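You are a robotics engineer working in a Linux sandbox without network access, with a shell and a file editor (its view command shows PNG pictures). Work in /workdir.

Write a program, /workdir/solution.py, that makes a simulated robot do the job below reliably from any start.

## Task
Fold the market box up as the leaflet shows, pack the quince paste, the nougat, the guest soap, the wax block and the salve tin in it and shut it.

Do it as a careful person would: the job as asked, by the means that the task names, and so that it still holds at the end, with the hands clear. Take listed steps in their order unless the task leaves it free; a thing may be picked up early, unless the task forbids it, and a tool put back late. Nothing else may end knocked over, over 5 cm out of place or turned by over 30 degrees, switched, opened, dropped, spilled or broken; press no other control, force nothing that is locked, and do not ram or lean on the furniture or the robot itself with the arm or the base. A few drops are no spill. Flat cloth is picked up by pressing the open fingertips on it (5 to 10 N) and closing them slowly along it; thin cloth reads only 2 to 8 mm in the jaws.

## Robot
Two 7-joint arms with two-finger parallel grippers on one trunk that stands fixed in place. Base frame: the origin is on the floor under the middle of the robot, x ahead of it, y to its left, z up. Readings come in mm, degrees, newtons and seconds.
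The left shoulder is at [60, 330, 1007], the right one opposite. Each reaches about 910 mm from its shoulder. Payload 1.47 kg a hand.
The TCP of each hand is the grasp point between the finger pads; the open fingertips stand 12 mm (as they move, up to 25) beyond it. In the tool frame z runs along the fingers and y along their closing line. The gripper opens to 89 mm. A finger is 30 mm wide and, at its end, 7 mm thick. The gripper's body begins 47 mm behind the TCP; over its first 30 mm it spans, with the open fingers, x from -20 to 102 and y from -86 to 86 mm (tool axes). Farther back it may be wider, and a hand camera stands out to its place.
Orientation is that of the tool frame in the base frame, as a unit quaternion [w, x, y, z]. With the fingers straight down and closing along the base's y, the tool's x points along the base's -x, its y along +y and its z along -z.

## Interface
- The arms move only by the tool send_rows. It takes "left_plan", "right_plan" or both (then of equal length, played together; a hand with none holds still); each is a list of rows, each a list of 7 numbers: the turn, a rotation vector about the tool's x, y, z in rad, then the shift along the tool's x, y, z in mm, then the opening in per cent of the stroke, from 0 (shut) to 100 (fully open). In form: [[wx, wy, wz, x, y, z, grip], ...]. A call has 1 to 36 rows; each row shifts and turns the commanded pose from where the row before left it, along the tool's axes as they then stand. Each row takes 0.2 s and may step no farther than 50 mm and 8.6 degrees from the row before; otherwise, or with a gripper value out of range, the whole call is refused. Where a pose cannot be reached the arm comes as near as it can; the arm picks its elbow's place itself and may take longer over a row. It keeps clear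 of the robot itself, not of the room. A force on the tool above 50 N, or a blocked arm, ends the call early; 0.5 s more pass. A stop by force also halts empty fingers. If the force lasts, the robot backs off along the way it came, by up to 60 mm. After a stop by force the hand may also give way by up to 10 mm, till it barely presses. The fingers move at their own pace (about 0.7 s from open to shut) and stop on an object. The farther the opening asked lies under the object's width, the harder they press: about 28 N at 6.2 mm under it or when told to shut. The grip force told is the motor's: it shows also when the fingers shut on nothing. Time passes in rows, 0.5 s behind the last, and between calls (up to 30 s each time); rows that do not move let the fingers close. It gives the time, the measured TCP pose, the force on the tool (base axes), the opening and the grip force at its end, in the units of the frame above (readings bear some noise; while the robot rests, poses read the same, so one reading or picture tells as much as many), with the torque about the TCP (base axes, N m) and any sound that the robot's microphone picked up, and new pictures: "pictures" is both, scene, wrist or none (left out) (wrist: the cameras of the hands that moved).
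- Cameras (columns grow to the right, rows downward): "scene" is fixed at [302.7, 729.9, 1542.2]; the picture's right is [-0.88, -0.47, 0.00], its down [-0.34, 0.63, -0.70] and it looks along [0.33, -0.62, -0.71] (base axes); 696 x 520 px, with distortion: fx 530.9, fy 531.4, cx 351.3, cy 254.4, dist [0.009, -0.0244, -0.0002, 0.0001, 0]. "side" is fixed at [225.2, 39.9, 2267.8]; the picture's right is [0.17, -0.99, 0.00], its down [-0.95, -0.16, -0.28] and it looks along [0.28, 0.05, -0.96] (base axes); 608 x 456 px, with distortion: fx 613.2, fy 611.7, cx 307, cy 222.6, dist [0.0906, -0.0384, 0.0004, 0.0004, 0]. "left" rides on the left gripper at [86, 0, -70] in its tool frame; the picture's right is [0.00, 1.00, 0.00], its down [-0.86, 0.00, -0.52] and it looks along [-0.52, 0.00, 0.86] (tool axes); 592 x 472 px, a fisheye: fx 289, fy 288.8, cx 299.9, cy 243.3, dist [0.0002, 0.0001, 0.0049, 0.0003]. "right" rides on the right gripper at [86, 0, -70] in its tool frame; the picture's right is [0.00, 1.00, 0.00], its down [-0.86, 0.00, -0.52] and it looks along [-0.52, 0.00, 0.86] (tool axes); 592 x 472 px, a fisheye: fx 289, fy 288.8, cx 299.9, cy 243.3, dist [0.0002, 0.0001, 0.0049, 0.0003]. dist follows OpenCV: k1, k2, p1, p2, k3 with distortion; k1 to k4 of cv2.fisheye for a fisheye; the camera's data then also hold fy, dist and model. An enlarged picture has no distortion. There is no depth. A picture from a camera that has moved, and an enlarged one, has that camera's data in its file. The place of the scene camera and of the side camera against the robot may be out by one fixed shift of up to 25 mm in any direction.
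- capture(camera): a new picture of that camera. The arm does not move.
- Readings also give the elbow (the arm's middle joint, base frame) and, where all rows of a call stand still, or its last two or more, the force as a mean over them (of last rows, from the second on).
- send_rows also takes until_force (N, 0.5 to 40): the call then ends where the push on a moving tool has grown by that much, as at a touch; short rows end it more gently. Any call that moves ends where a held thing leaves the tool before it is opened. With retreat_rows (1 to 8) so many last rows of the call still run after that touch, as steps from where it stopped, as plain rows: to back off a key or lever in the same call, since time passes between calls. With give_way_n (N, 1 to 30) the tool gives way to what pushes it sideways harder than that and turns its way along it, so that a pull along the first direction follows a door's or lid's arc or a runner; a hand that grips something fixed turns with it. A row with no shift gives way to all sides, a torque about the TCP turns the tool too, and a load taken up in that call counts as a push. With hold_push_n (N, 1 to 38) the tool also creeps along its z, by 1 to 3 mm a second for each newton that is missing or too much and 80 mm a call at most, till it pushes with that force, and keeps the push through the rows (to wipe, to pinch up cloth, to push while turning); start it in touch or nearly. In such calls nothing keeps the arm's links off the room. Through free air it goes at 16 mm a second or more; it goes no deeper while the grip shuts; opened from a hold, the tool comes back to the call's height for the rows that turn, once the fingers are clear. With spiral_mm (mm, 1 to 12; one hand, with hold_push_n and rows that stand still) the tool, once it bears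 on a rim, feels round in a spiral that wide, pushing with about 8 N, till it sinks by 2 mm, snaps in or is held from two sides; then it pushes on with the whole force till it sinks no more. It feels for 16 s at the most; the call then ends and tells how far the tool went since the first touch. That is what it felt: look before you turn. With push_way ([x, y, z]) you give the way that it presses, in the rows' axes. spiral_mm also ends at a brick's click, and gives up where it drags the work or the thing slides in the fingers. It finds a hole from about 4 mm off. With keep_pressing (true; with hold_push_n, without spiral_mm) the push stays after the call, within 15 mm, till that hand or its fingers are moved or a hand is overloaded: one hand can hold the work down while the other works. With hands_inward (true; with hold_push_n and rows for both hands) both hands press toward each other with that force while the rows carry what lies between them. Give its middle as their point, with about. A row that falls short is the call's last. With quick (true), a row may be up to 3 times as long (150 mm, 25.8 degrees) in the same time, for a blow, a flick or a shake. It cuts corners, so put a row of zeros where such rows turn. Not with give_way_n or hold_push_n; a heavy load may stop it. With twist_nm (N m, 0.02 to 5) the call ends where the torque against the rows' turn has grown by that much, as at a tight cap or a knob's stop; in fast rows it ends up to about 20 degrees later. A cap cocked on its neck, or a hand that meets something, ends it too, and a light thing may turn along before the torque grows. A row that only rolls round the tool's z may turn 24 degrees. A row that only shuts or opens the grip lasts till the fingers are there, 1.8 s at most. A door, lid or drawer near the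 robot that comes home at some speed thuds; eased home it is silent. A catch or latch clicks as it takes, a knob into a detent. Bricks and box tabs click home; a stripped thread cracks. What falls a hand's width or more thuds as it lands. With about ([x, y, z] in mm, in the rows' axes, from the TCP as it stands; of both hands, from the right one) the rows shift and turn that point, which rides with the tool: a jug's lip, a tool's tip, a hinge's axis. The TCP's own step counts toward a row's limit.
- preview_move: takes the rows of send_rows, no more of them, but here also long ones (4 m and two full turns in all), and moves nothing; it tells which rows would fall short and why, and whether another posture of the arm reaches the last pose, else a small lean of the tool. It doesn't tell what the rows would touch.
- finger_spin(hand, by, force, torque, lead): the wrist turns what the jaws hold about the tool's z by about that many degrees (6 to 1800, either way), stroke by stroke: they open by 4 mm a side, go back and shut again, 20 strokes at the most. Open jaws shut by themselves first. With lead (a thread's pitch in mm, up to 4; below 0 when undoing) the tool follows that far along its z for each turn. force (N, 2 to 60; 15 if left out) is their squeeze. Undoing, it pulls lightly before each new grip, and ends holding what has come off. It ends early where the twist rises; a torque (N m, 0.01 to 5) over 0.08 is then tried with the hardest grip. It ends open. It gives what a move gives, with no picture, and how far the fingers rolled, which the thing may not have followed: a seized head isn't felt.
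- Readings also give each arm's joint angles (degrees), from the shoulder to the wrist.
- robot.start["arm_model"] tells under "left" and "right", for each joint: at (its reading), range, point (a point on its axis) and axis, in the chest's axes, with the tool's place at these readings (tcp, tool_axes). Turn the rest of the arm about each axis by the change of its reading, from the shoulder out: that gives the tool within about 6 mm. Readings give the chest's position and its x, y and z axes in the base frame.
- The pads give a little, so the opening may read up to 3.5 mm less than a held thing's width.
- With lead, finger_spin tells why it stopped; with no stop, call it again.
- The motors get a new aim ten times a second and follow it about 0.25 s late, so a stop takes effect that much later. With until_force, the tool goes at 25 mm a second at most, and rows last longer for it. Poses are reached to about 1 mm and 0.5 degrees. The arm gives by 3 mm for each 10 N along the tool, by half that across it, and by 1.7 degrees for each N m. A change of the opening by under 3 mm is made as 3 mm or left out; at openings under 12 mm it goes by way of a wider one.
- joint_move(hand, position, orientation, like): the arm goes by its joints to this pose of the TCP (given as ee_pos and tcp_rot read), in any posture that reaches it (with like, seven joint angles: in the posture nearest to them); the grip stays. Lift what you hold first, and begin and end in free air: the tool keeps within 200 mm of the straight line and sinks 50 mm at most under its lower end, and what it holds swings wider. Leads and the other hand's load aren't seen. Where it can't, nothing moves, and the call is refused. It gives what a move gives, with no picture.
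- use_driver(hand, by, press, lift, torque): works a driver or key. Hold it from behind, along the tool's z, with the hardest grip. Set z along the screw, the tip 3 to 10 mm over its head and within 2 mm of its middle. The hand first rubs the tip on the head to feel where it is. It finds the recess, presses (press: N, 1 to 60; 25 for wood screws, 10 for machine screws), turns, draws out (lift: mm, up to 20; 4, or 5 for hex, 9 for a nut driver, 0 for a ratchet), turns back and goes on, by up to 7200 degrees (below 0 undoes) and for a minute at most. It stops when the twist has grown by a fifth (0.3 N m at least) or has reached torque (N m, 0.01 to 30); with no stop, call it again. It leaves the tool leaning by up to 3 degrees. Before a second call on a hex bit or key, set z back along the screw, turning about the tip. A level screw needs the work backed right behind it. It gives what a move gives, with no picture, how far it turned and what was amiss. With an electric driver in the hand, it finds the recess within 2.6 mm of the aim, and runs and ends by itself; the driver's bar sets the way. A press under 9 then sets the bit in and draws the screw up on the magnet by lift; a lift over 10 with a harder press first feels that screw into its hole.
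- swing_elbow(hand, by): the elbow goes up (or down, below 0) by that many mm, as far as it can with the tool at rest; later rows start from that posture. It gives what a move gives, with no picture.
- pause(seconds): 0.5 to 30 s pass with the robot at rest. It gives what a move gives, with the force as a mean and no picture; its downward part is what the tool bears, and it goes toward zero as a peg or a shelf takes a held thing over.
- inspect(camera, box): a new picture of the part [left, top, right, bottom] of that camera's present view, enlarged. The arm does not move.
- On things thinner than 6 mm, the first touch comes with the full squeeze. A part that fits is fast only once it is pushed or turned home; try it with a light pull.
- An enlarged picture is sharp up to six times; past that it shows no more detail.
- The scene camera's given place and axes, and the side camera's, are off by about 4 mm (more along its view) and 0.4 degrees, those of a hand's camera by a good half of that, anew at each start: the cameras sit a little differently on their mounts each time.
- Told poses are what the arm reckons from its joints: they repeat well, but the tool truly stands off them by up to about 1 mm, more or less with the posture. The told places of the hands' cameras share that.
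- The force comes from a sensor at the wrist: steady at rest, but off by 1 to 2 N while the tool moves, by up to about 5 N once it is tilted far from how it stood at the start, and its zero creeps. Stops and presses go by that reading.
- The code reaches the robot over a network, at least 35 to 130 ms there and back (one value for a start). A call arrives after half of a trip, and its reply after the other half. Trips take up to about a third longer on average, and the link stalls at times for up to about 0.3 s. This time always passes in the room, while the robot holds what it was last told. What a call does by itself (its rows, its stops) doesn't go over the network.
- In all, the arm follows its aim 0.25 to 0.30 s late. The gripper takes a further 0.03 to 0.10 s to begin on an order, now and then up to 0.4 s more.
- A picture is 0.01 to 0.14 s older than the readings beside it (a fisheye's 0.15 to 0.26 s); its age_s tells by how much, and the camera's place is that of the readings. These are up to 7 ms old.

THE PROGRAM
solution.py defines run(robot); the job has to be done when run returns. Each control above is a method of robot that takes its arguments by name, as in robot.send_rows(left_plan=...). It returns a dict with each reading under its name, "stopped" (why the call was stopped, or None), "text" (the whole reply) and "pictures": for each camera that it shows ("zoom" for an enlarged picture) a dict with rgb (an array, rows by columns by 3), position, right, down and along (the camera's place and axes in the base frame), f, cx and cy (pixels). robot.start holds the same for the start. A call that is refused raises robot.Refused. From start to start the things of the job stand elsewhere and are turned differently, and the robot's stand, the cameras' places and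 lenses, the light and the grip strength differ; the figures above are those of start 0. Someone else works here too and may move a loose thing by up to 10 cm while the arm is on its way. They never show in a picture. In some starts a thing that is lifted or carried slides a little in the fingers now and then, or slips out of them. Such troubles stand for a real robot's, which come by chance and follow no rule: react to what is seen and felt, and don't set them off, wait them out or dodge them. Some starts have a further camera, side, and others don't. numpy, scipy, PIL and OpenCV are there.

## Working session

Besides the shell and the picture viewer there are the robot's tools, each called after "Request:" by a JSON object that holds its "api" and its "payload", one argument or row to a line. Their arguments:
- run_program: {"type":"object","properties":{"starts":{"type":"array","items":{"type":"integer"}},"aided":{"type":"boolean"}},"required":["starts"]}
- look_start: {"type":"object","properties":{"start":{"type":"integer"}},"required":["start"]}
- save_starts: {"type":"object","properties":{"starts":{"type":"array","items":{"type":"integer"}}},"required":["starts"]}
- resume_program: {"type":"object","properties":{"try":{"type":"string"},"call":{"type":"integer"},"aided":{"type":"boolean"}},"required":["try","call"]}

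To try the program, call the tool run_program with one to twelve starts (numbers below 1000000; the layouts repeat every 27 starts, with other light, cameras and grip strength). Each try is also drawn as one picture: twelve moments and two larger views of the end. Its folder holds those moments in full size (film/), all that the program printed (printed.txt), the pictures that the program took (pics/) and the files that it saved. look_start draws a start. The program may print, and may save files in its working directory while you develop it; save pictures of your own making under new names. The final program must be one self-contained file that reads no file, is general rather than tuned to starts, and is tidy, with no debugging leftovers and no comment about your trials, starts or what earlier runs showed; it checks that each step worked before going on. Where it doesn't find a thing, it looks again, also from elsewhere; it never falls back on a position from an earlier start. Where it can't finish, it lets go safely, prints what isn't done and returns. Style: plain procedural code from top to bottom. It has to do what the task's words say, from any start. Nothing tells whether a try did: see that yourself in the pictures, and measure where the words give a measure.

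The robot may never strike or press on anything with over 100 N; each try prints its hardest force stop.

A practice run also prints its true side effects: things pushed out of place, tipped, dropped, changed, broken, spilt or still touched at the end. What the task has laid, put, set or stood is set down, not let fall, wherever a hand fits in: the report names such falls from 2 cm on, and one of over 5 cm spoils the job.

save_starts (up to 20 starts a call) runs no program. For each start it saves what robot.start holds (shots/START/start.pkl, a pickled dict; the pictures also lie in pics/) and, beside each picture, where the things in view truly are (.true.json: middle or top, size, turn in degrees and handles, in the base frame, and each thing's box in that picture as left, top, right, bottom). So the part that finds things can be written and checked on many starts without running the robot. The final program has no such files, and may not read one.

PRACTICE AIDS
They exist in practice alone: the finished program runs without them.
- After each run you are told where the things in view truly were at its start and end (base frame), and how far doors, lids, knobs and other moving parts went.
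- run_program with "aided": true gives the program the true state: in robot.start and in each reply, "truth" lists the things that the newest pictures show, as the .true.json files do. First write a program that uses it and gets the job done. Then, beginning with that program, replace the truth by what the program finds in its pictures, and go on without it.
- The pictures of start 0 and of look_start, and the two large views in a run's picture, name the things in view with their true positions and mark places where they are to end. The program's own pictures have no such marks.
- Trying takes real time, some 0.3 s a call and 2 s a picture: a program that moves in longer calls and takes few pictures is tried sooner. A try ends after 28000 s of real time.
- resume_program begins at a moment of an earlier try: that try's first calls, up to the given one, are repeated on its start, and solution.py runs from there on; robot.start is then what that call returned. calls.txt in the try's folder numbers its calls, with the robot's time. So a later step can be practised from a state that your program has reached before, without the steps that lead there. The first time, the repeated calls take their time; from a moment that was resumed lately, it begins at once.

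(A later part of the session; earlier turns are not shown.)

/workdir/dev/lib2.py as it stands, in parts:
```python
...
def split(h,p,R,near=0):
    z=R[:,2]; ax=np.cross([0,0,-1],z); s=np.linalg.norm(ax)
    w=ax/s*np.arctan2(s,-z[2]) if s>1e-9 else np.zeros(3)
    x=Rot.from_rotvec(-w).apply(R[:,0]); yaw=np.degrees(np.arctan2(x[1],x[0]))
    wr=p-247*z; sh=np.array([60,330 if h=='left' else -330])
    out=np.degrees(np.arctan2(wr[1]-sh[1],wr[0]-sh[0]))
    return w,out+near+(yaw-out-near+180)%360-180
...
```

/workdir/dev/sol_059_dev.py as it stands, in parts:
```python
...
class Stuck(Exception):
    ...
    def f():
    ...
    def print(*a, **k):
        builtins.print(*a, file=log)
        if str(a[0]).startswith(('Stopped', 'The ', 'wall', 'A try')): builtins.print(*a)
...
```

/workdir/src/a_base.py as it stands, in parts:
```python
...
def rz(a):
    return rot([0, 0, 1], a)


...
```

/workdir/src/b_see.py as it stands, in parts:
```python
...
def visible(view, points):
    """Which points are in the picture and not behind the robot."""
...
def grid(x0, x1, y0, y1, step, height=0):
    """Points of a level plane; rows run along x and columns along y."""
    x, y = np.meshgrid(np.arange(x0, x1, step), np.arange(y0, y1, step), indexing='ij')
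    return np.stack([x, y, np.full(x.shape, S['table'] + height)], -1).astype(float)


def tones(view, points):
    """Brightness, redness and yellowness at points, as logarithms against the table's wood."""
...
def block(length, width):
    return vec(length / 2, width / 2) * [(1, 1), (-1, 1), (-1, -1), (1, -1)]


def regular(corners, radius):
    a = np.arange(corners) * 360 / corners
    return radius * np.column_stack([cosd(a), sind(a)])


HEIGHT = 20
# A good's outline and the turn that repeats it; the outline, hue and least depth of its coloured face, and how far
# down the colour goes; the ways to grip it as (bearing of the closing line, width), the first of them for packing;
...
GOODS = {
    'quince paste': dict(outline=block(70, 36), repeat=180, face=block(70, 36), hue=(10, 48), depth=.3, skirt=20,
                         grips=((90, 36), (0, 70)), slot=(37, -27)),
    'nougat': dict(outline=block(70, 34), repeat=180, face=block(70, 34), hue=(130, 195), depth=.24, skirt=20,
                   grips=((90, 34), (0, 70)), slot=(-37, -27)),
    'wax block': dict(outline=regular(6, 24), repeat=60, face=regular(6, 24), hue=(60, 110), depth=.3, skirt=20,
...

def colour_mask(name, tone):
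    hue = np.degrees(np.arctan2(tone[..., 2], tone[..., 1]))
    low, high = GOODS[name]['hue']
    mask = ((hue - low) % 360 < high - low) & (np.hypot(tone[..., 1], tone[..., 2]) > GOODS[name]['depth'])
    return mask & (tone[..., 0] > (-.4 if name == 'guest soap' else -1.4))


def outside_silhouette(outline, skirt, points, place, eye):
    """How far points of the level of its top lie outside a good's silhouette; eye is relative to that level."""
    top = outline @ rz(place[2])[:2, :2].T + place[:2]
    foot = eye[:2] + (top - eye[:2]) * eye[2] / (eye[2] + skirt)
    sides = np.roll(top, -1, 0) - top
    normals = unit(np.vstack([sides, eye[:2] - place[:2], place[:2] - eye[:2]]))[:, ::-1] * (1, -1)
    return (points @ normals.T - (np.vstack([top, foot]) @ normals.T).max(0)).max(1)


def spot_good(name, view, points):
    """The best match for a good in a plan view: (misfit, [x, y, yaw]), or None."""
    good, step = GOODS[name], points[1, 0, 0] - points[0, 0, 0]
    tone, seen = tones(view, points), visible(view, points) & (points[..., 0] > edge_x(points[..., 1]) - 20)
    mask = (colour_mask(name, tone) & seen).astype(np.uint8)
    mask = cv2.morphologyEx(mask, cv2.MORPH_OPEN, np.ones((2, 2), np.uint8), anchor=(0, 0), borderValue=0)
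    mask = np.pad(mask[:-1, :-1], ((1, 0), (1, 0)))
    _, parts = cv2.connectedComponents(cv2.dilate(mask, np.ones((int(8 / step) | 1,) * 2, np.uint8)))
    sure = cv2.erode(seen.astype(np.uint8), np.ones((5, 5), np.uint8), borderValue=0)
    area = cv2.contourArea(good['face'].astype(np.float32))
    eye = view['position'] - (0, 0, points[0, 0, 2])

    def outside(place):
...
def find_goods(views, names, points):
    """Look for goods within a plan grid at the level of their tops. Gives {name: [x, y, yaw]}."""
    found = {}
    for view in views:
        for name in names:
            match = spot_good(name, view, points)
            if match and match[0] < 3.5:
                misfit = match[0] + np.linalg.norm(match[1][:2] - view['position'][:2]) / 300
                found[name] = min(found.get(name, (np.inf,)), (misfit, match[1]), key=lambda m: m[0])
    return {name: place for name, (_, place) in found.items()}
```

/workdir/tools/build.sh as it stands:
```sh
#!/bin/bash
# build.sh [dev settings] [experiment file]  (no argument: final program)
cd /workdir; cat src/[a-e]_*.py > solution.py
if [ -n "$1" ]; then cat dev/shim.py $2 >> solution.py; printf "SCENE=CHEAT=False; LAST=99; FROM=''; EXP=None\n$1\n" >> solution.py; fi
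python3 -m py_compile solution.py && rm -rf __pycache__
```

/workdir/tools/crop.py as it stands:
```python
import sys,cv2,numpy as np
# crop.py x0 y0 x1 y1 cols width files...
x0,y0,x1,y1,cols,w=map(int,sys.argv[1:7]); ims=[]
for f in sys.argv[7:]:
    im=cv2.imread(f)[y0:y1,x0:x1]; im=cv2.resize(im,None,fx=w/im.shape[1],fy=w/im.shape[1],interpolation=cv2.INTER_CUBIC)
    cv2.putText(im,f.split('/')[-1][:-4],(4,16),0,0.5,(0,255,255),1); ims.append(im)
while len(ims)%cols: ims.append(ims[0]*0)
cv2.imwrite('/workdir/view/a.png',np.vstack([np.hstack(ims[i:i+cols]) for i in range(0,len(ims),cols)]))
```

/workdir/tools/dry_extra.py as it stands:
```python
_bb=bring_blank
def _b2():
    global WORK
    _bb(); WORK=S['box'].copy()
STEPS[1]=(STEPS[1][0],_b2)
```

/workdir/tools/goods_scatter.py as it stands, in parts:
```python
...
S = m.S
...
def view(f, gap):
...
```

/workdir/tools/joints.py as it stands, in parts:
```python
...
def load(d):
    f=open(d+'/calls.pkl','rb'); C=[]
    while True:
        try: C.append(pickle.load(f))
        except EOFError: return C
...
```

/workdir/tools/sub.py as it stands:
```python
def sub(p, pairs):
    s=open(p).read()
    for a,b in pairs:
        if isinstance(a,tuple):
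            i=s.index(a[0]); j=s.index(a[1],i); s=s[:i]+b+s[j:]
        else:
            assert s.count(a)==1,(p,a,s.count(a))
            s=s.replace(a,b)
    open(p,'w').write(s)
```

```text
truly, at the start (base frame, mm): market box middle [639.0, -112.0, 741.0], turned -3.0 degrees; quince paste middle [496.0, -286.0, 750.0], turned -117.0 degrees; market box inside top [640.0, -110.0, 742.0], turned -3.0 degrees; nougat middle [603.0, -422.0, 750.0], turned 12.0 degrees; guest soap middle [598.0, -340.0, 750.0], turned -175.0 degrees; wax block middle [639.0, 272.0, 750.0], turned -41.0 degrees; salve tin middle [524.0, 319.0, 750.0], turned 171.0 degrees; market box left lid wing middle [550.0, 85.0, 741.0], turned to 0.0 degrees (shut 90.0, open 0.0); market box left back ear middle [534.0, -10.0, 741.0], turned to 0.0 degrees (shut 90.0, open 0.0); market box lid middle [651.0, 75.0, 741.0], turned to 0.0 degrees (shut 90.0, open 0.0); market box left side middle [528.0, -105.0, 741.0], turned to -0.0 degrees (shut 90.0, open 0.0); market box lid flap middle [656.0, 162.0, 741.0], turned to 0.0 degrees (shut 90.0, open 0.0); market box back wall middle [645.0, -16.0, 741.0], turned to -0.0 degrees (shut 90.0, open 0.0); market box left front ear middle [522.0, -202.0, 741.0], turned to -0.0 degrees (shut 90.0, open 0.0); market box right lid wing middle [752.0, 72.0, 741.0], turned to 0.0 degrees (shut 90.0, open 0.0); market box inner wall middle [630.0, -263.0, 741.0], turned to -0.0 degrees (shut 90.0, open 0.0)
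truly, at the end (base frame, mm): market box middle [578.0, -17.0, 741.0], turned 0.0 degrees; quince paste middle [617.0, -45.0, 752.0], turned -1.0 degrees; market box inside top [578.0, -15.0, 742.0], turned 0.0 degrees; nougat middle [543.0, -48.0, 752.0], turned -176.0 degrees; guest soap middle [581.0, 14.0, 752.0], turned 90.0 degrees; wax block middle [527.0, 8.0, 752.0], turned -1.0 degrees; salve tin middle [630.0, 5.0, 752.0], turned 33.0 degrees; market box left front ear middle [521.0, -84.0, 766.0], turned to 89.6 degrees (shut 90.0, open 0.0); market box wall top middle [578.0, -85.0, 792.0], turned to 84.0 degrees (shut 90.0, open 0.0); market box front wall middle [578.0, -87.0, 767.0], turned to 89.5 degrees (shut 90.0, open 0.0); market box inner wall middle [578.0, -81.0, 767.0], turned to 95.1 degrees (shut 90.0, open 0.0); market box lid flap middle [578.0, -77.0, 769.0], turned to 87.1 degrees (shut 90.0, open 0.0); market box left back ear middle [520.0, 52.0, 766.0], turned to 89.5 degrees (shut 90.0, open 0.0); market box back wall middle [578.0, 55.0, 767.0], turned to 87.9 degrees (shut 90.0, open 0.0); market box right front ear middle [635.0, -85.0, 767.0], turned to 89.6 degrees (shut 90.0, open 0.0); market box left side middle [492.0, -16.0, 767.0], turned to 90.1 degrees (shut 90.0, open 0.0)
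truly, parts that move: market box left lid wing turns from 90 (shut) to 0 (open) degrees: 0 at the start, -0.2 to 172 on the way, 92.4 at the end; market box left back ear turns from 90 (shut) to 0 (open) degrees: 0 at the start, -4.3 to 169.3 on the way, 89.5 at the end; market box lid turns from 90 (shut) to 0 (open) degrees: 0 at the start, -0.7 to 92.7 on the way, 92.7 at the end; market box left side turns from 90 (shut) to 0 (open) degrees: -0 at the start, -0 to 138.3 on the way, 90.1 at the end; market box lid flap turns from 90 (shut) to 0 (open) degrees: 0 at the start, 0 to 99.9 on the way, 87.1 at the end; market box back wall turns from 90 (shut) to 0 (open) degrees: -0 at the start, -1.7 to 90.5 on the way, 87.9 at the end; market box left front ear turns from 90 (shut) to 0 (open) degrees: -0 at the start, -4.3 to 169.2 on the way, 89.6 at the end; market box right lid wing turns from 90 (shut) to 0 (open) degrees: 0 at the start, 0 to 172 on the way, 92.2 at the end
The box is folded, packed and shut.

start 260: the program ran to its end; ended at 561 s after 322 calls; force stops 0; side effects: none; picture: runs/093_start260/film.png
truly, at the start (base frame, mm): market box middle [629.0, 45.0, 741.0], turned -3.0 degrees; quince paste middle [658.0, -265.0, 750.0], turned -93.0 degrees; market box inside top [629.0, 47.0, 742.0], turned -3.0 degrees; nougat middle [710.0, -386.0, 750.0], turned -15.0 degrees; guest soap middle [869.0, -343.0, 750.0], turned 30.0 degrees; wax block middle [700.0, 416.0, 750.0], turned 117.0 degrees; salve tin middle [849.0, 282.0, 750.0], turned 55.0 degrees; market box left back ear middle [523.0, 147.0, 741.0], turned to 0.0 degrees (shut 90.0, open 0.0); market box left side middle [518.0, 52.0, 741.0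], turned to -0.0 degrees (shut 90.0, open 0.0); market box left lid wing middle [539.0, 242.0, 741.0], turned to 0.0 degrees (shut 90.0, open 0.0); market box left front ear middle [512.0, -45.0, 741.0], turned to -0.0 degrees (shut 90.0, open 0.0); market box back wall middle [635.0, 141.0, 741.0], turned to -0.0 degrees (shut 90.0, open 0.0); market box lid middle [640.0, 232.0, 741.0], turned to 0.0 degrees (shut 90.0, open 0.0); market box front wall middle [623.0, -51.0, 741.0], turned to -0.0 degrees (shut 90.0, open 0.0); market box wall top middle [622.0, -79.0, 741.0], turned to -0.0 degrees (shut 90.0, open 0.0); market box lid flap middle [645.0, 320.0, 741.0], turned to 0.0 degrees (shut 90.0, open 0.0)
truly, at the end (base frame, mm): market box middle [630.0, -17.0, 741.0], turned -1.0 degrees; quince paste middle [666.0, -46.0, 752.0], turned 2.0 degrees; market box inside top [630.0, -15.0, 742.0], turned -1.0 degrees; nougat middle [594.0, -48.0, 752.0], turned -177.0 degrees; guest soap middle [632.0, 12.0, 752.0], turned -92.0 degrees; wax block middle [580.0, 9.0, 752.0], turned 118.0 degrees; salve tin middle [681.0, 6.0, 752.0], turned 44.0 degrees; market box left front ear middle [571.0, -84.0, 767.0], turned to 89.6 degrees (shut 90.0, open 0.0); market box wall top middle [628.0, -85.0, 792.0], turned to 83.9 degrees (shut 90.0, open 0.0); market box front wall middle [628.0, -88.0, 767.0], turned to 89.5 degrees (shut 90.0, open 0.0); market box left back ear middle [572.0, 52.0, 766.0], turned to 89.5 degrees (shut 90.0, open 0.0); market box inner wall middle [629.0, -81.0, 767.0], turned to 95.3 degrees (shut 90.0, open 0.0); market box lid flap middle [629.0, -77.0, 771.0], turned to 87.6 degrees (shut 90.0, open 0.0); market box left lid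 wing middle [547.0, -12.0, 773.0], turned to 87.9 degrees (shut 90.0, open 0.0); market box left side middle [543.0, -15.0, 767.0], turned to 89.7 degrees (shut 90.0, open 0.0); market box back wall middle [631.0, 55.0, 767.0], turned to 87.6 degrees (shut 90.0, open 0.0)
truly, parts that move: market box left back ear turns from 90 (shut) to 0 (open) degrees: 0 at the start, -4.8 to 169.4 on the way, 89.5 at the end; market box left side turns from 90 (shut) to 0 (open) degrees: -0 at the start, -1.1 to 138.7 on the way, 89.7 at the end; market box left lid wing turns from 90 (shut) to 0 (open) degrees: 0 at the start, -0.1 to 158.1 on the way, 87.9 at the end; market box left front ear turns from 90 (shut) to 0 (open) degrees: -0 at the start, -12.1 to 169.5 on the way, 89.6 at the end; market box back wall turns from 90 (shut) to 0 (open) degrees: -0 at the start, -1.7 to 90.5 on the way, 87.6 at the end; market box lid turns from 90 (shut) to 0 (open) degrees: 0 at the start, -0.6 to 92.2 on the way, 92.2 at the end; market box front wall turns from 90 (shut) to 0 (open) degrees: -0 at the start, -0.7 to 90.9 on the way, 89.5 at the end; market box wall top turns from 90 (shut) to 0 (open) degrees: -0 at the start, -0.2 to 99.5 on the way, 83.9 at the end
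The box is folded, packed and shut.

start 267: the program ran to its end; ended at 587 s after 353 calls; force stops 0; side effects: none; picture: runs/093_start267/film.png
truly, at the start (base frame, mm): market box middle [566.0, -119.0, 741.0], turned 24.0 degrees; quince paste middle [455.0, -293.0, 750.0], turned -73.0 degrees; market box inside top [565.0, -118.0, 742.0], turned 24.0 degrees; nougat middle [531.0, -404.0, 750.0], turned -94.0 degrees; guest soap middle [776.0, -381.0, 750.0], turned -41.0 degrees; wax block middle [569.0, 231.0, 750.0], turned -166.0 degrees; salve tin middle [642.0, 333.0, 750.0], turned 149.0 degrees; market box lid flap middle [454.0, 131.0, 741.0], turned to 0.0 degrees (shut 90.0, open 0.0); market box lid middle [489.0, 52.0, 741.0], turned to -0.0 degrees (shut 90.0, open 0.0); market box left lid wing middle [395.0, 13.0, 741.0], turned to 0.0 degrees (shut 90.0, open 0.0); market box right lid wing middle [580.0, 96.0, 741.0], turned to 0.0 degrees (shut 90.0, open 0.0); market box back wall middle [527.0, -32.0, 741.0], turned to -0.0 degrees (shut 90.0, open 0.0); market box left back ear middle [425.0, -78.0, 741.0], turned to 0.0 degrees (shut 90.0, open 0.0); market box right back ear middle [628.0, 13.0, 741.0], turned to 0.0 degrees (shut 90.0, open 0.0); market box left front ear middle [504.0, -253.0, 741.0], turned to -0.0 degrees (shut 90.0, open 0.0); market box left side middle [464.0, -165.0, 741.0], turned to -0.0 degrees (shut 90.0, open 0.0)
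truly, at the end (base frame, mm): market box middle [526.0, -15.0, 741.0], turned 0.0 degrees; quince paste middle [565.0, -42.0, 752.0], turned -180.0 degrees; market box inside top [526.0, -14.0, 742.0], turned 0.0 degrees; nougat middle [492.0, -47.0, 752.0], turned -177.0 degrees; guest soap middle [528.0, 16.0, 752.0], turned -90.0 degrees; wax block middle [474.0, 11.0, 752.0], turned 179.0 degrees; salve tin middle [573.0, 9.0, 752.0], turned 160.0 degrees; market box wall top middle [526.0, -83.0, 792.0], turned to 84.5 degrees (shut 90.0, open 0.0); market box left front ear middle [469.0, -83.0, 766.0], turned to 89.6 degrees (shut 90.0, open 0.0); market box front wall middle [526.0, -86.0, 767.0], turned to 89.5 degrees (shut 90.0, open 0.0); market box inner wall middle [526.0, -80.0, 767.0], turned to 94.6 degrees (shut 90.0, open 0.0); market box lid flap middle [526.0, -76.0, 769.0], turned to 86.6 degrees (shut 90.0, open 0.0); market box left back ear middle [467.0, 53.0, 766.0], turned to 89.5 degrees (shut 90.0, open 0.0); market box right front ear middle [583.0, -83.0, 767.0], turned to 89.6 degrees (shut 90.0, open 0.0); market box back wall middle [526.0, 56.0, 767.0], turned to 87.6 degrees (shut 90.0, open 0.0); market box right back ear middle [585.0, 53.0, 767.0], turned to 89.6 degrees (shut 90.0, open 0.0)
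truly, parts that move: market box lid flap turns from 90 (shut) to 0 (open) degrees: 0 at the start, 0 to 101.5 on the way, 86.6 at the end; market box lid turns from 90 (shut) to 0 (open) degrees: -0 at the start, -0.9 to 93.2 on the way, 93.2 at the end; market box left lid wing turns from 90 (shut) to 0 (open) degrees: 0 at the start, 0 to 172 on the way, 92.1 at the end; market box right lid wing turns from 90 (shut) to 0 (open) degrees: 0 at the start, 0 to 172 on the way, 92.3 at the end; market box back wall turns from 90 (shut) to 0 (open) degrees: -0 at the start, -2 to 90.5 on the way, 87.6 at the end; market box left back ear turns from 90 (shut) to 0 (open) degrees: 0 at the start, -4.8 to 168.9 on the way, 89.5 at the end; market box right back ear turns from 90 (shut) to 0 (open) degrees: 0 at the start, -19.5 to 168.9 on the way, 89.6 at the end; market box left front ear turns from 90 (shut) to 0 (open) degrees: -0 at the start, -4.8 to 167.6 on the way, 89.6 at the end
The box is folded, packed and shut.
```

```bash
cd /workdir; P=runs/093_start248/pics; ls $P/*.png | xargs -n1 basename | tr '\n' ' '; python3 tools/crop.py 0 0 592 472 3 590 $(ls $P/*_right.png | tail -6); python3 tools/goods_scatter.py 093
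```

```text
000_left.png 000_right.png 000_scene.png 000_side.png 005_left.png 006_right.png 008_left.png 010_right.png 013_left.png 014_right.png 016_left.png 017_right.png 020_left.png 021_right.png 023_left.png 024_right.png start243 318 1  qu(-2.4,-0.2|72) no(-3.4,-6.7|78) wa( 0.1,-1.7|74) sa(-4.7,-1.8|70) gu(-1.5,-0.0|22)
start244 314 1  qu(-3.0, 0.3|71) no(-6.7,-3.1|82) wa(-5.0, 3.2|79) sa(-5.0, 4.2|70) gu(-1.9, 5.1|22)
start245 333 1  qu(-2.2, 1.0|72) no(-0.5, 0.9|74) wa(-1.6,-0.6|75) sa(-5.9, 0.8|69) gu(-3.7, 2.6|24)
start246 336 1  qu(-3.0,-1.6|71) no(-5.7,-5.6|81) wa(-3.1, 1.1|77) sa(-4.6, 3.2|70) gu(-3.1, 2.0|24)
start247 331 1  qu(-3.5, 0.4|71) no(-2.0,-0.7|76) wa(-3.4,-0.6|77) sa(-2.5, 2.1|72) gu(-2.5, 1.4|23)
093_start248 none
start250 371 1  qu(-4.2,-3.2|70) no(-0.8, 0.2|75) wa(-0.5,-2.5|74) sa(-5.0, 0.8|70) gu(-3.8, 0.4|24)
start251 357 1  qu(-6.2,-0.2|68) no( 0.4,-5.2|75) wa( 1.0,-1.2|73) sa(-5.5,-0.6|69) gu(-2.7,-0.5|23)
start252 412 1  qu(-0.8, 0.0|74) no(-1.8, 0.5|76) wa(-3.6, 2.3|77) sa(-4.2, 1.5|71) gu( 0.5, 1.9|21)
start253 316 1  qu(-4.4, 0.1|70) no(-0.3,-3.9|75) wa(-4.5,-1.5|78) sa(-5.2,-1.6|70) gu(-0.8, 1.2|21)
start260 339 1  qu(-3.3,-1.2|71) no( 2.2,-3.4|73) wa(-0.6, 0.4|74) sa(-4.0,-0.4|71) gu( 0.4, 0.7|21)
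start267 370 1  qu(-2.9, 0.2|71) no(-0.5,-4.9|75) wa(-3.9, 0.4|77) sa(-8.1,-0.2|67) gu(-1.1, 0.9|22)
```

View /workdir/view/a.png

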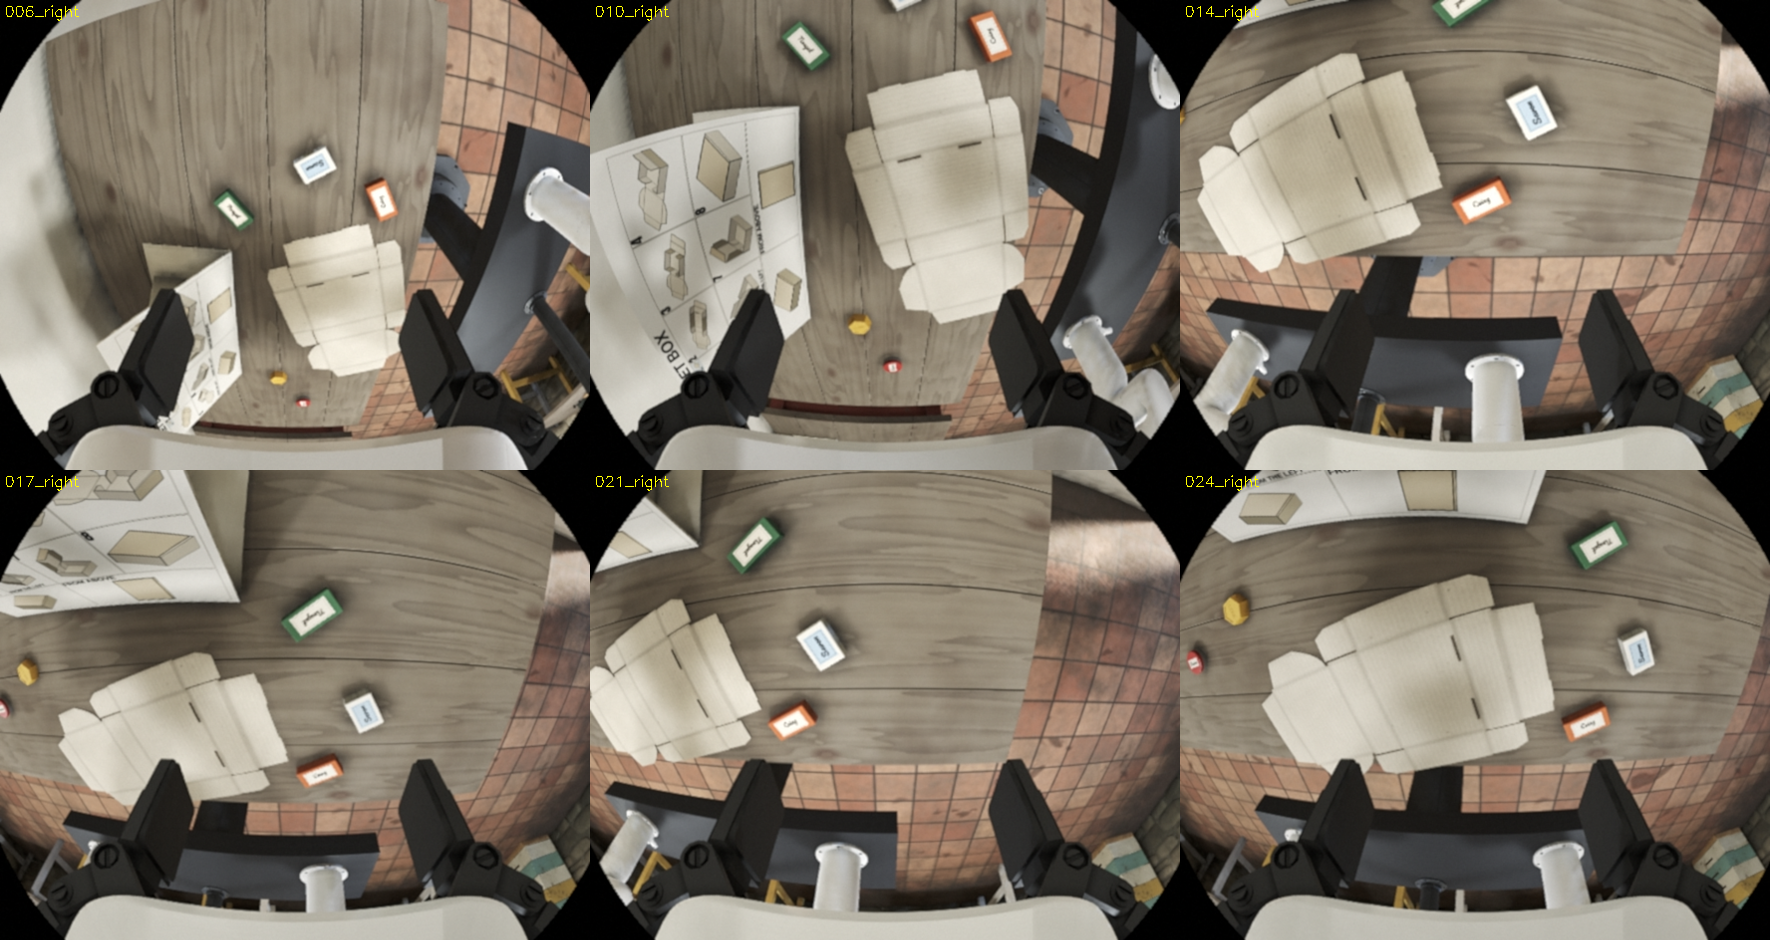

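```bash
cd /workdir; cat > /tmp/soap.py <<'E'
import sys; sys.path.insert(0, '/workdir/tools')
from goods_scatter import *
def stats(f, x, y, yaw):
    S.clear(); S.update(table=740., mount={h: np.zeros(6) for h in m.HANDS}, edge=(380, 0))
    v, p, R = view(f, 88.8)
    pts = m.grid(x - 45, x + 45, y - 45, y + 45, 2, 20); t = m.tones(v, pts)
    loc = (pts - (x, y, 0))[..., :2] @ m.rz(yaw)[:2, :2]
    lab = (abs(loc[..., 0]) < 17) & (abs(loc[..., 1]) < 11); brd = (np.maximum(abs(loc[..., 0]) - 24, abs(loc[..., 1]) - 17) > -1.5) & (np.maximum(abs(loc[..., 0]) - 24, abs(loc[..., 1]) - 17) < 1.5)
    d = np.hypot(t[..., 1], t[..., 2]); h = np.degrees(np.arctan2(t[..., 2], t[..., 1])) % 360
    mask = m.colour_mask('guest soap', t)
    print(f[-22:], 'vis %.1f' % m.visible(v, pts)[lab].mean(), 'label br %.2f depth %s hue %s | border br %.2f depth %.2f hue %.0f | mask %.2f/%.2f' % (np.median(t[lab][:, 0]), np.round(np.percentile(d[lab], [20, 50, 80]), 2), np.round(np.percentile(h[lab], [20, 50, 80])), np.median(t[brd][:, 0]), np.median(d[brd]), np.median(h[brd]), mask[lab].mean(), mask[brd].mean()), m.spot_good('guest soap', v, m.grid(x - 140, x + 140, y - 140, y + 140, 2, 20)) is not None)
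for n in ('006', '014', '017', '021', '024'): stats('/workdir/runs/093_start248/pics/%s_right.png' % n, 573, -356, 30)
for s, x, y, a in ((243, 674, -334, 112), (244, 467, -119, -143), (245, 681, -291, -156), (246, 528, -212, 110), (247, 578, -221, 100), (250, 788, -285, 64), (251, 830, -161, 70), (252, 761, -254, 81), (253, 598, -340, -175), (260, 869, -343, 30), (267, 776, -381, -41)):
    stats(sorted(glob.glob('/workdir/runs/093_start%d/pics/*_right.png' % s))[1], x, y, a)
E
python3 /tmp/soap.py; ls tools shots | head -80
```

```text
248/pics/006_right.png vis 1.0 label br 0.45 depth [0.22 0.23 0.24] hue [232. 233. 234.] | border br 0.49 depth 0.14 hue 239 | mask 0.01/0.00 False
248/pics/014_right.png vis 1.0 label br 0.45 depth [0.22 0.22 0.23] hue [231. 232. 233.] | border br 0.51 depth 0.13 hue 240 | mask 0.00/0.00 False
248/pics/017_right.png vis 1.0 label br 0.48 depth [0.22 0.22 0.23] hue [232. 233. 234.] | border br 0.51 depth 0.13 hue 240 | mask 0.00/0.00 False
248/pics/021_right.png vis 1.0 label br 0.43 depth [0.21 0.22 0.22] hue [231. 232. 233.] | border br 0.43 depth 0.13 hue 239 | mask 0.00/0.00 False
248/pics/024_right.png vis 1.0 label br 0.47 depth [0.23 0.23 0.24] hue [231. 232. 233.] | border br 0.55 depth 0.14 hue 239 | mask 0.03/0.00 False
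243/pics/006_right.png vis 1.0 label br 0.55 depth [0.3  0.31 0.32] hue [225. 227. 228.] | border br 0.68 depth 0.15 hue 233 | mask 1.00/0.00 True
244/pics/006_right.png vis 1.0 label br 0.40 depth [0.32 0.33 0.35] hue [222. 224. 225.] | border br 0.59 depth 0.14 hue 220 | mask 0.98/0.02 True
245/pics/006_right.png vis 1.0 label br 0.45 depth [0.33 0.34 0.35] hue [225. 225. 226.] | border br 0.69 depth 0.17 hue 228 | mask 1.00/0.00 True
246/pics/006_right.png vis 1.0 label br 0.25 depth [0.36 0.37 0.38] hue [221. 222. 222.] | border br 0.48 depth 0.20 hue 220 | mask 0.92/0.00 True
247/pics/006_right.png vis 1.0 label br 0.23 depth [0.25 0.26 0.27] hue [224. 226. 228.] | border br 0.40 depth 0.10 hue 232 | mask 0.55/0.00 False
250/pics/006_right.png vis 1.0 label br 0.40 depth [0.3  0.31 0.32] hue [227. 228. 229.] | border br 0.53 depth 0.18 hue 231 | mask 0.98/0.00 True
251/pics/006_right.png vis 1.0 label br 0.42 depth [0.28 0.32 0.34] hue [212. 214. 215.] | border br 0.72 depth 0.18 hue 206 | mask 0.96/0.00 True
252/pics/005_right.png vis 1.0 label br 0.52 depth [0.32 0.33 0.35] hue [213. 214. 215.] | border br 0.74 depth 0.19 hue 206 | mask 0.95/0.05 True
253/pics/006_right.png vis 1.0 label br 0.60 depth [0.32 0.33 0.34] hue [226. 227. 228.] | border br 0.67 depth 0.23 hue 227 | mask 0.99/0.25 True
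260/pics/005_right.png vis 1.0 label br 0.66 depth [0.34 0.37 0.37] hue [222. 223. 223.] | border br 0.67 depth 0.28 hue 223 | mask 1.00/0.66 False
267/pics/012_right.png vis 1.0 label br 0.46 depth [0.28 0.29 0.29] hue [228. 229. 229.] | border br 0.59 depth 0.18 hue 232 | mask 1.00/0.00 True
shots:
0
1
10
109
11
12
13
136
14
15
16
163
17
18
19
2
20
21
22
23
24
25
26
27
28
29
3
30
31
32
33
34
35
36
37
38
39
4
5
55
6
7
8
82
9

tools:
build.sh
cam.py
cm.py
crop.py
dry.py
dry_extra.py
dv.py
geom_truth.py
goods_scatter.py
inhand.py
joints.py
kin.py
last.sh
lg.sh
list_starts.py
lt.sh
mont.py
shares.py
sub.py
t1.py
t10.py
t11.py
t12.py
t13.py
t2.py
t3.py
t4.py
t5.py
t6.py
t7.py
t8.py
t9.py
```

```bash
cd /workdir; python3 - <<'E'
import sys; sys.path.insert(0,'tools')
from sub import sub
sub('src/b_see.py', [
("""def colour_mask(name, tone):
""", """def colour_mask(name, tone, vividness):
"""),
("""    mask = ((hue - low) % 360 < high - low) & (np.hypot(tone[..., 1], tone[..., 2]) > GOODS[name]['depth'])
""", """    mask = ((hue - low) % 360 < high - low) & (np.hypot(tone[..., 1], tone[..., 2]) > GOODS[name]['depth'] * vividness)
"""),
("def spot_good(name, view, points):", "def spot_good(name, view, points, vividness):"),
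("(colour_mask(name, tone) & seen)", "(colour_mask(name, tone, vividness) & seen)"),
('''    """Look for goods within a plan grid at the level of their tops. Gives {name: [x, y, yaw]}."""
    found = {}
    for view in views:
        for name in names:
            match = spot_good(name, view, points)
            if match and match[0] < 3.5:
                misfit = match[0] + np.linalg.norm(match[1][:2] - view['position'][:2]) / 300
                found[name] = min(found.get(name, (np.inf,)), (misfit, match[1]), key=lambda m: m[0])
''', '''    """Look for goods within a plan grid at the level of their tops. Gives {name: [x, y, yaw]}.

    Light and cameras make colours paler or stronger, so what is not found at once is looked for that way too.
    """
    found = {}
    for vividness in (1, .82, 1.2, .67):
        for name in [name for name in names if name not in found]:
            for view in views:
                match = spot_good(name, view, points, vividness)
                if match and match[0] < 3.5:
                    misfit = match[0] + np.linalg.norm(match[1][:2] - view['position'][:2]) / 300
                    found[name] = min(found.get(name, (np.inf,)), (misfit, match[1]), key=lambda m: m[0])
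'''),
])
E
tools/build.sh; awk 'length>120' solution.py; nproc
cat > tools/vivid.py <<'E'
import sys, re; sys.path.insert(0, '/workdir/tools')
import goods_scatter as G
from goods_scatter import *
spec = importlib.util.spec_from_file_location('sol', '/workdir/solution.py'); m = importlib.util.module_from_spec(spec); spec.loader.exec_module(m)
G.m = m; S = m.S
from multiprocessing import Pool
def truth(n):
    T = {}
    for f in glob.glob('/workdir/shots/%d/pics/*.true.json' % (n % 27)):
        j = json.load(open(f))
        for t in (j if isinstance(j, list) else j.get('things', j)): T[t['name']] = t
    return T
def one(d):
    n = int(d.split('start')[-1]); T = truth(n)
    files = [f for f in sorted(glob.glob(d + '/pics/*_right.png') + glob.glob(d + '/pics/*_left.png')) if os.path.basename(f)[:3] != '000'][:4]
    S.clear(); S.update(table=740., mount={h: np.zeros(6) for h in m.HANDS}, edge=(T['market box']['centre'][0] * 0 + 440, 0))
    views = [G.view(f, 88.8)[0] for f in files]
    for v in views: m.tones(v, m.grid(500, 520, 0, 20, 5))
    S['edge'] = (370, 0)
    pts = m.grid(330, 1000, -600, 700, 2, 20); out = ''
    for name in m.GOODS:
        out += ' ' + name[:2] + ':'
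        for viv in (1, .82, 1.2, .67):
            r = [m.spot_good(name, v, pts, viv) for v in views]
            r = [(x[0], np.linalg.norm(x[1][:2] - T[name]['centre'][:2])) for x in r if x and x[0] < 3.5]
            out += '%d%s' % (sum(e < 15 for _, e in r), '!' * sum(e >= 15 for _, e in r))
    return str(n) + out
if __name__ == '__main__':
    for l in Pool(4).map(one, sorted(sum([glob.glob('/workdir/runs/%s*' % a) for a in sys.argv[1:]], []))): print(l)
E
time python3 tools/vivid.py 085 088 089 093
```

```text
2
209 qu:33!33! no:1112 wa:4444 sa:3323 gu:2200
210 qu:2222 no:4434 wa:3434 sa:3323 gu:3300
211 qu:1112 no:3333 wa:4434 sa:3333 gu:2100
212 qu:4444 no:4433 wa:2222 sa:3333 gu:4411
213 qu:3333 no:1212 wa:4444 sa:3333 gu:2100
214 qu:3434 no:4434 wa:3333 sa:2222 gu:3303
215 qu:1111 no:3333 wa:4444 sa:4434 gu:3300
216 qu:4444 no:4444 wa:3333 sa:2222 gu:2200
217 qu:3343 no:4444 wa:2222 sa:2222 gu:4332
218 qu:3333 no:3333 wa:3333 sa:1111 gu:3310
219 qu:3333 no:2111 wa:2222 sa:1111 gu:3412
220 qu:3333 no:3333 wa:3333 sa:1212 gu:3312
221 qu:3233 no:3333 wa:4444 sa:3333 gu:2000
222 qu:4443 no:3434 wa:2222 sa:2212 gu:3313
223 qu:2!333 no:2222 wa:3333 sa:2222 gu:2300
224 qu:4343 no:3333 wa:2212 sa:1111 gu:2302
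225 qu:3232 no:4444 wa:2222 sa:2323 gu:3320
226 qu:3333 no:2212 wa:4444 sa:3333 gu:2100
227 qu:2212 no:3333 wa:3333 sa:4444 gu:1110
228 qu:4444 no:3334 wa:2222 sa:2212 gu:3100
229 qu:4444 no:3333 wa:2222 sa:1111 gu:4420
230 qu:4333 no:3323 wa:3333 sa:3333 gu:3200
231 qu:4324 no:2222 wa:2212 sa:3323 gu:3404
263 qu:33!33 no:1112 wa:4444 sa:2323 gu:2300
232 qu:2222 no:3333 wa:2222 sa:4444 gu:2201
233 qu:3323 no:2222 wa:2222 sa:3323 gu:1020
234 qu:3323 no:3333 wa:4444 sa:3333 gu:3200
235 qu:4444 no:3333 wa:3333 sa:4444 gu:3130
237 qu:3333 no:4444 wa:3444 sa:3333 gu:3210
238 qu:1111 no:3333 wa:3434 sa:3333 gu:2100
239 qu:4444 no:33!23 wa:2222 sa:3333 gu:4434
240 qu:3333 no:1212 wa:4444 sa:3333 gu:1201
241 qu:4434 no:4444 wa:3333 sa:2222 gu:3313
242 qu:1111 no:3333 wa:3333 sa:4444 gu:3320
249 qu:3343 no:3444 wa:2222 sa:2222 gu:2302
290 qu:3333 no:1212 wa:4444 sa:3333 gu:3020
243 qu:4444 no:4434 wa:3333 sa:2222 gu:3300
244 qu:3333! no:3324 wa:2222 sa:2222 gu:4423
245 qu:3333 no:3333 wa:3333 sa:1111 gu:3321
246 qu:3333 no:1112 wa:2222 sa:1111 gu:3202
247 qu:3333 no:3333 wa:4443 sa:1111 gu:3302
248 qu:3323 no:3333 wa:4444 sa:3333 gu:0201
250 qu:4424 no:2222 wa:3333 sa:2222 gu:3310
251 qu:3444 no:3333 wa:2212 sa:1111 gu:2311
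252 qu:2232 no:4444 wa:2222 sa:3333 gu:3210
253 qu:3333 no:2222 wa:4444 sa:3323 gu:2000
260 qu:3323 no:2222 wa:2222 sa:3323 gu:1020
267 qu:3333 no:21!12 wa:4444 sa:3333 gu:2200
real	6m47.689s
user	11m34.819s
sys	1m45.742s
```

```bash
cd /workdir; cp bak/src_v8/b_see.py src/b_see.py; python3 - <<'E'
import sys; sys.path.insert(0,'tools')
from sub import sub
s = open('src/b_see.py').read()
a, b = s.index("# A good's outline and the turn"), s.index("def outside_silhouette")
s = s[:a] + '''# A good's outline and the turn that repeats it; the outline and hue of its coloured face, the least depths of colour
# to try in turn, and how far down the colour goes; the ways to grip it as (bearing of the closing line, width), the
# first of them for packing; its place in the box.
GOODS = {
    'quince paste': dict(outline=block(70, 36), repeat=180, face=block(70, 36), hue=(10, 48), depths=[.3],
                         skirt=20, grips=((90, 36), (0, 70)), slot=(37, -27)),
    'nougat': dict(outline=block(70, 34), repeat=180, face=block(70, 34), hue=(130, 195), depths=[.24],
                   skirt=20, grips=((90, 34), (0, 70)), slot=(-37, -27)),
    'wax block': dict(outline=regular(6, 24), repeat=60, face=regular(6, 24), hue=(60, 110), depths=[.3],
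                      skirt=20, grips=((0, 42),), slot=(-50, 25)),
    'salve tin': dict(outline=regular(24, 23), repeat=15, face=regular(24, 23), hue=(335, 368), depths=[.42],
                      skirt=7, grips=((0, 46),), slot=(50, 25)),
    'guest soap': dict(outline=block(56, 40), repeat=180, face=block(40, 28), hue=(205, 250),
                       depths=[.26, .22, .31, .19, .16], skirt=0, grips=((0, 56), (90, 40)), slot=(0, 30))}


def colour_mask(name, tone, depth):
    hue = np.degrees(np.arctan2(tone[..., 2], tone[..., 1]))
    low, high = GOODS[name]['hue']
    mask = ((hue - low) % 360 < high - low) & (np.hypot(tone[..., 1], tone[..., 2]) > depth)
    return mask & (tone[..., 0] > (-.4 if name == 'guest soap' else -1.4))


''' + s[b:]
open('src/b_see.py', 'w').write(s)
sub('src/b_see.py', [
("def spot_good(name, view, points):", "def spot_good(name, view, points, depth):"),
("(colour_mask(name, tone) & seen)", "(colour_mask(name, tone, depth) & seen)"),
('''    found = {}
    for view in views:
        for name in names:
            match = spot_good(name, view, points)
            if match and match[0] < 3.5:
                misfit = match[0] + np.linalg.norm(match[1][:2] - view['position'][:2]) / 300
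                found[name] = min(found.get(name, (np.inf,)), (misfit, match[1]), key=lambda m: m[0])
    return {name: place for name, (_, place) in found.items()}
''', '''    found = {}
    for name in names:
        for depth in GOODS[name]['depths']:
            matches = []
            for view in views:
                match = spot_good(name, view, points, depth)
                if match and match[0] < 3.5:
                    matches.append((match[0] + np.linalg.norm(match[1][:2] - view['position'][:2]) / 300, match[1]))
            if matches:
                found[name] = min(matches, key=lambda m: m[0])[1]
                break
    return found
'''),
])
E
tools/build.sh; awk 'length>120' solution.py; grep -n "'depth'\|spot_good\|colour_mask" solution.py
cat > /tmp/soap2.py <<'E'
import sys; sys.path.insert(0, '/workdir/tools')
import goods_scatter as G
from goods_scatter import *
spec = importlib.util.spec_from_file_location('sol', '/workdir/solution.py'); m = importlib.util.module_from_spec(spec); spec.loader.exec_module(m)
G.m = m; S = m.S
def one(f, x, y, h=20):
    S.clear(); S.update(table=740., mount={h: np.zeros(6) for h in m.HANDS}, edge=(380, 0))
    v = G.view(f, 88.8)[0]; pts = m.grid(x - 140, x + 140, y - 140, y + 140, 1.25, h)
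    r = [m.spot_good('guest soap', v, pts, d) for d in m.GOODS['guest soap']['depths']]
    print(f[-22:], ' | '.join('%.1f %s' % (a[0], np.round(a[1] - (x, y, 0), 1).tolist()) if a else '-' for a in r), '=>', m.find_goods([v], m.GOODS, pts).keys())
for n in ('006', '014', '017', '021', '024'): one('/workdir/runs/093_start248/pics/%s_right.png' % n, 573, -356)
one('/workdir/runs/093_start247/pics/331_right.png', 470, 0); one('/workdir/runs/088_start224/pics/362_right.png', 560, 0); one('/workdir/runs/093_start260/pics/339_right.png', 620, 0)
E
python3 /tmp/soap2.py
```

```text
565:def colour_mask(name, tone, depth):
581:def spot_good(name, view, points, depth):
585:    mask = (colour_mask(name, tone, depth) & seen).astype(np.uint8)
622:                match = spot_good(name, view, points, depth)
248/pics/006_right.png - | - | - | 0.8 [3.5, -2.4, 29.6] | 0.8 [3.4, -2.4, 29.9] => dict_keys(['quince paste', 'nougat', 'guest soap'])
248/pics/014_right.png - | - | - | 0.9 [2.9, 2.4, 28.8] | 0.4 [2.8, 2.4, 29.7] => dict_keys(['quince paste', 'guest soap'])
248/pics/017_right.png - | - | - | 1.1 [1.7, 3.5, 29.2] | 0.5 [1.6, 3.4, 29.7] => dict_keys(['quince paste', 'guest soap'])
248/pics/021_right.png - | - | - | 1.5 [2.8, 4.5, 28.8] | 1.9 [3.2, 3.7, 26.2] => dict_keys(['quince paste', 'nougat', 'guest soap'])
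248/pics/024_right.png - | - | - | 0.8 [1.6, 1.9, 29.8] | 0.6 [1.6, 1.8, 29.2] => dict_keys(['quince paste', 'nougat', 'guest soap'])
247/pics/331_right.png 0.4 [1.9, 48.6, -0.2] | 0.4 [1.9, 48.2, -0.5] | - | 0.8 [1.8, 48.1, -0.2] | - => dict_keys(['quince paste', 'nougat', 'wax block', 'salve tin', 'guest soap'])
224/pics/362_right.png 0.9 [19.8, 39.3, -0.4] | - | 0.2 [19.8, 38.7, -0.3] | - | - => dict_keys(['quince paste', 'nougat', 'wax block', 'salve tin', 'guest soap'])
260/pics/339_right.png 0.4 [8.1, -13.7, -0.0] | 0.5 [8.4, -13.4, -1.0] | 0.8 [8.7, -13.6, -0.4] | 1.1 [9.2, -13.5, -0.0] | - => dict_keys(['quince paste', 'nougat', 'wax block', 'salve tin', 'guest soap'])
```

```bash
cd /workdir; cp solution.py bak/solution_v9.py; rm -rf bak/src_v9; cp -r src bak/src_v9; timeout 100 python3 tools/dry.py 0 2>&1 | tail -2; python3 -m pyflakes solution.py 2>/dev/null
```

```text
0 x407 y40 n 281 t380 jm 5 | 
```

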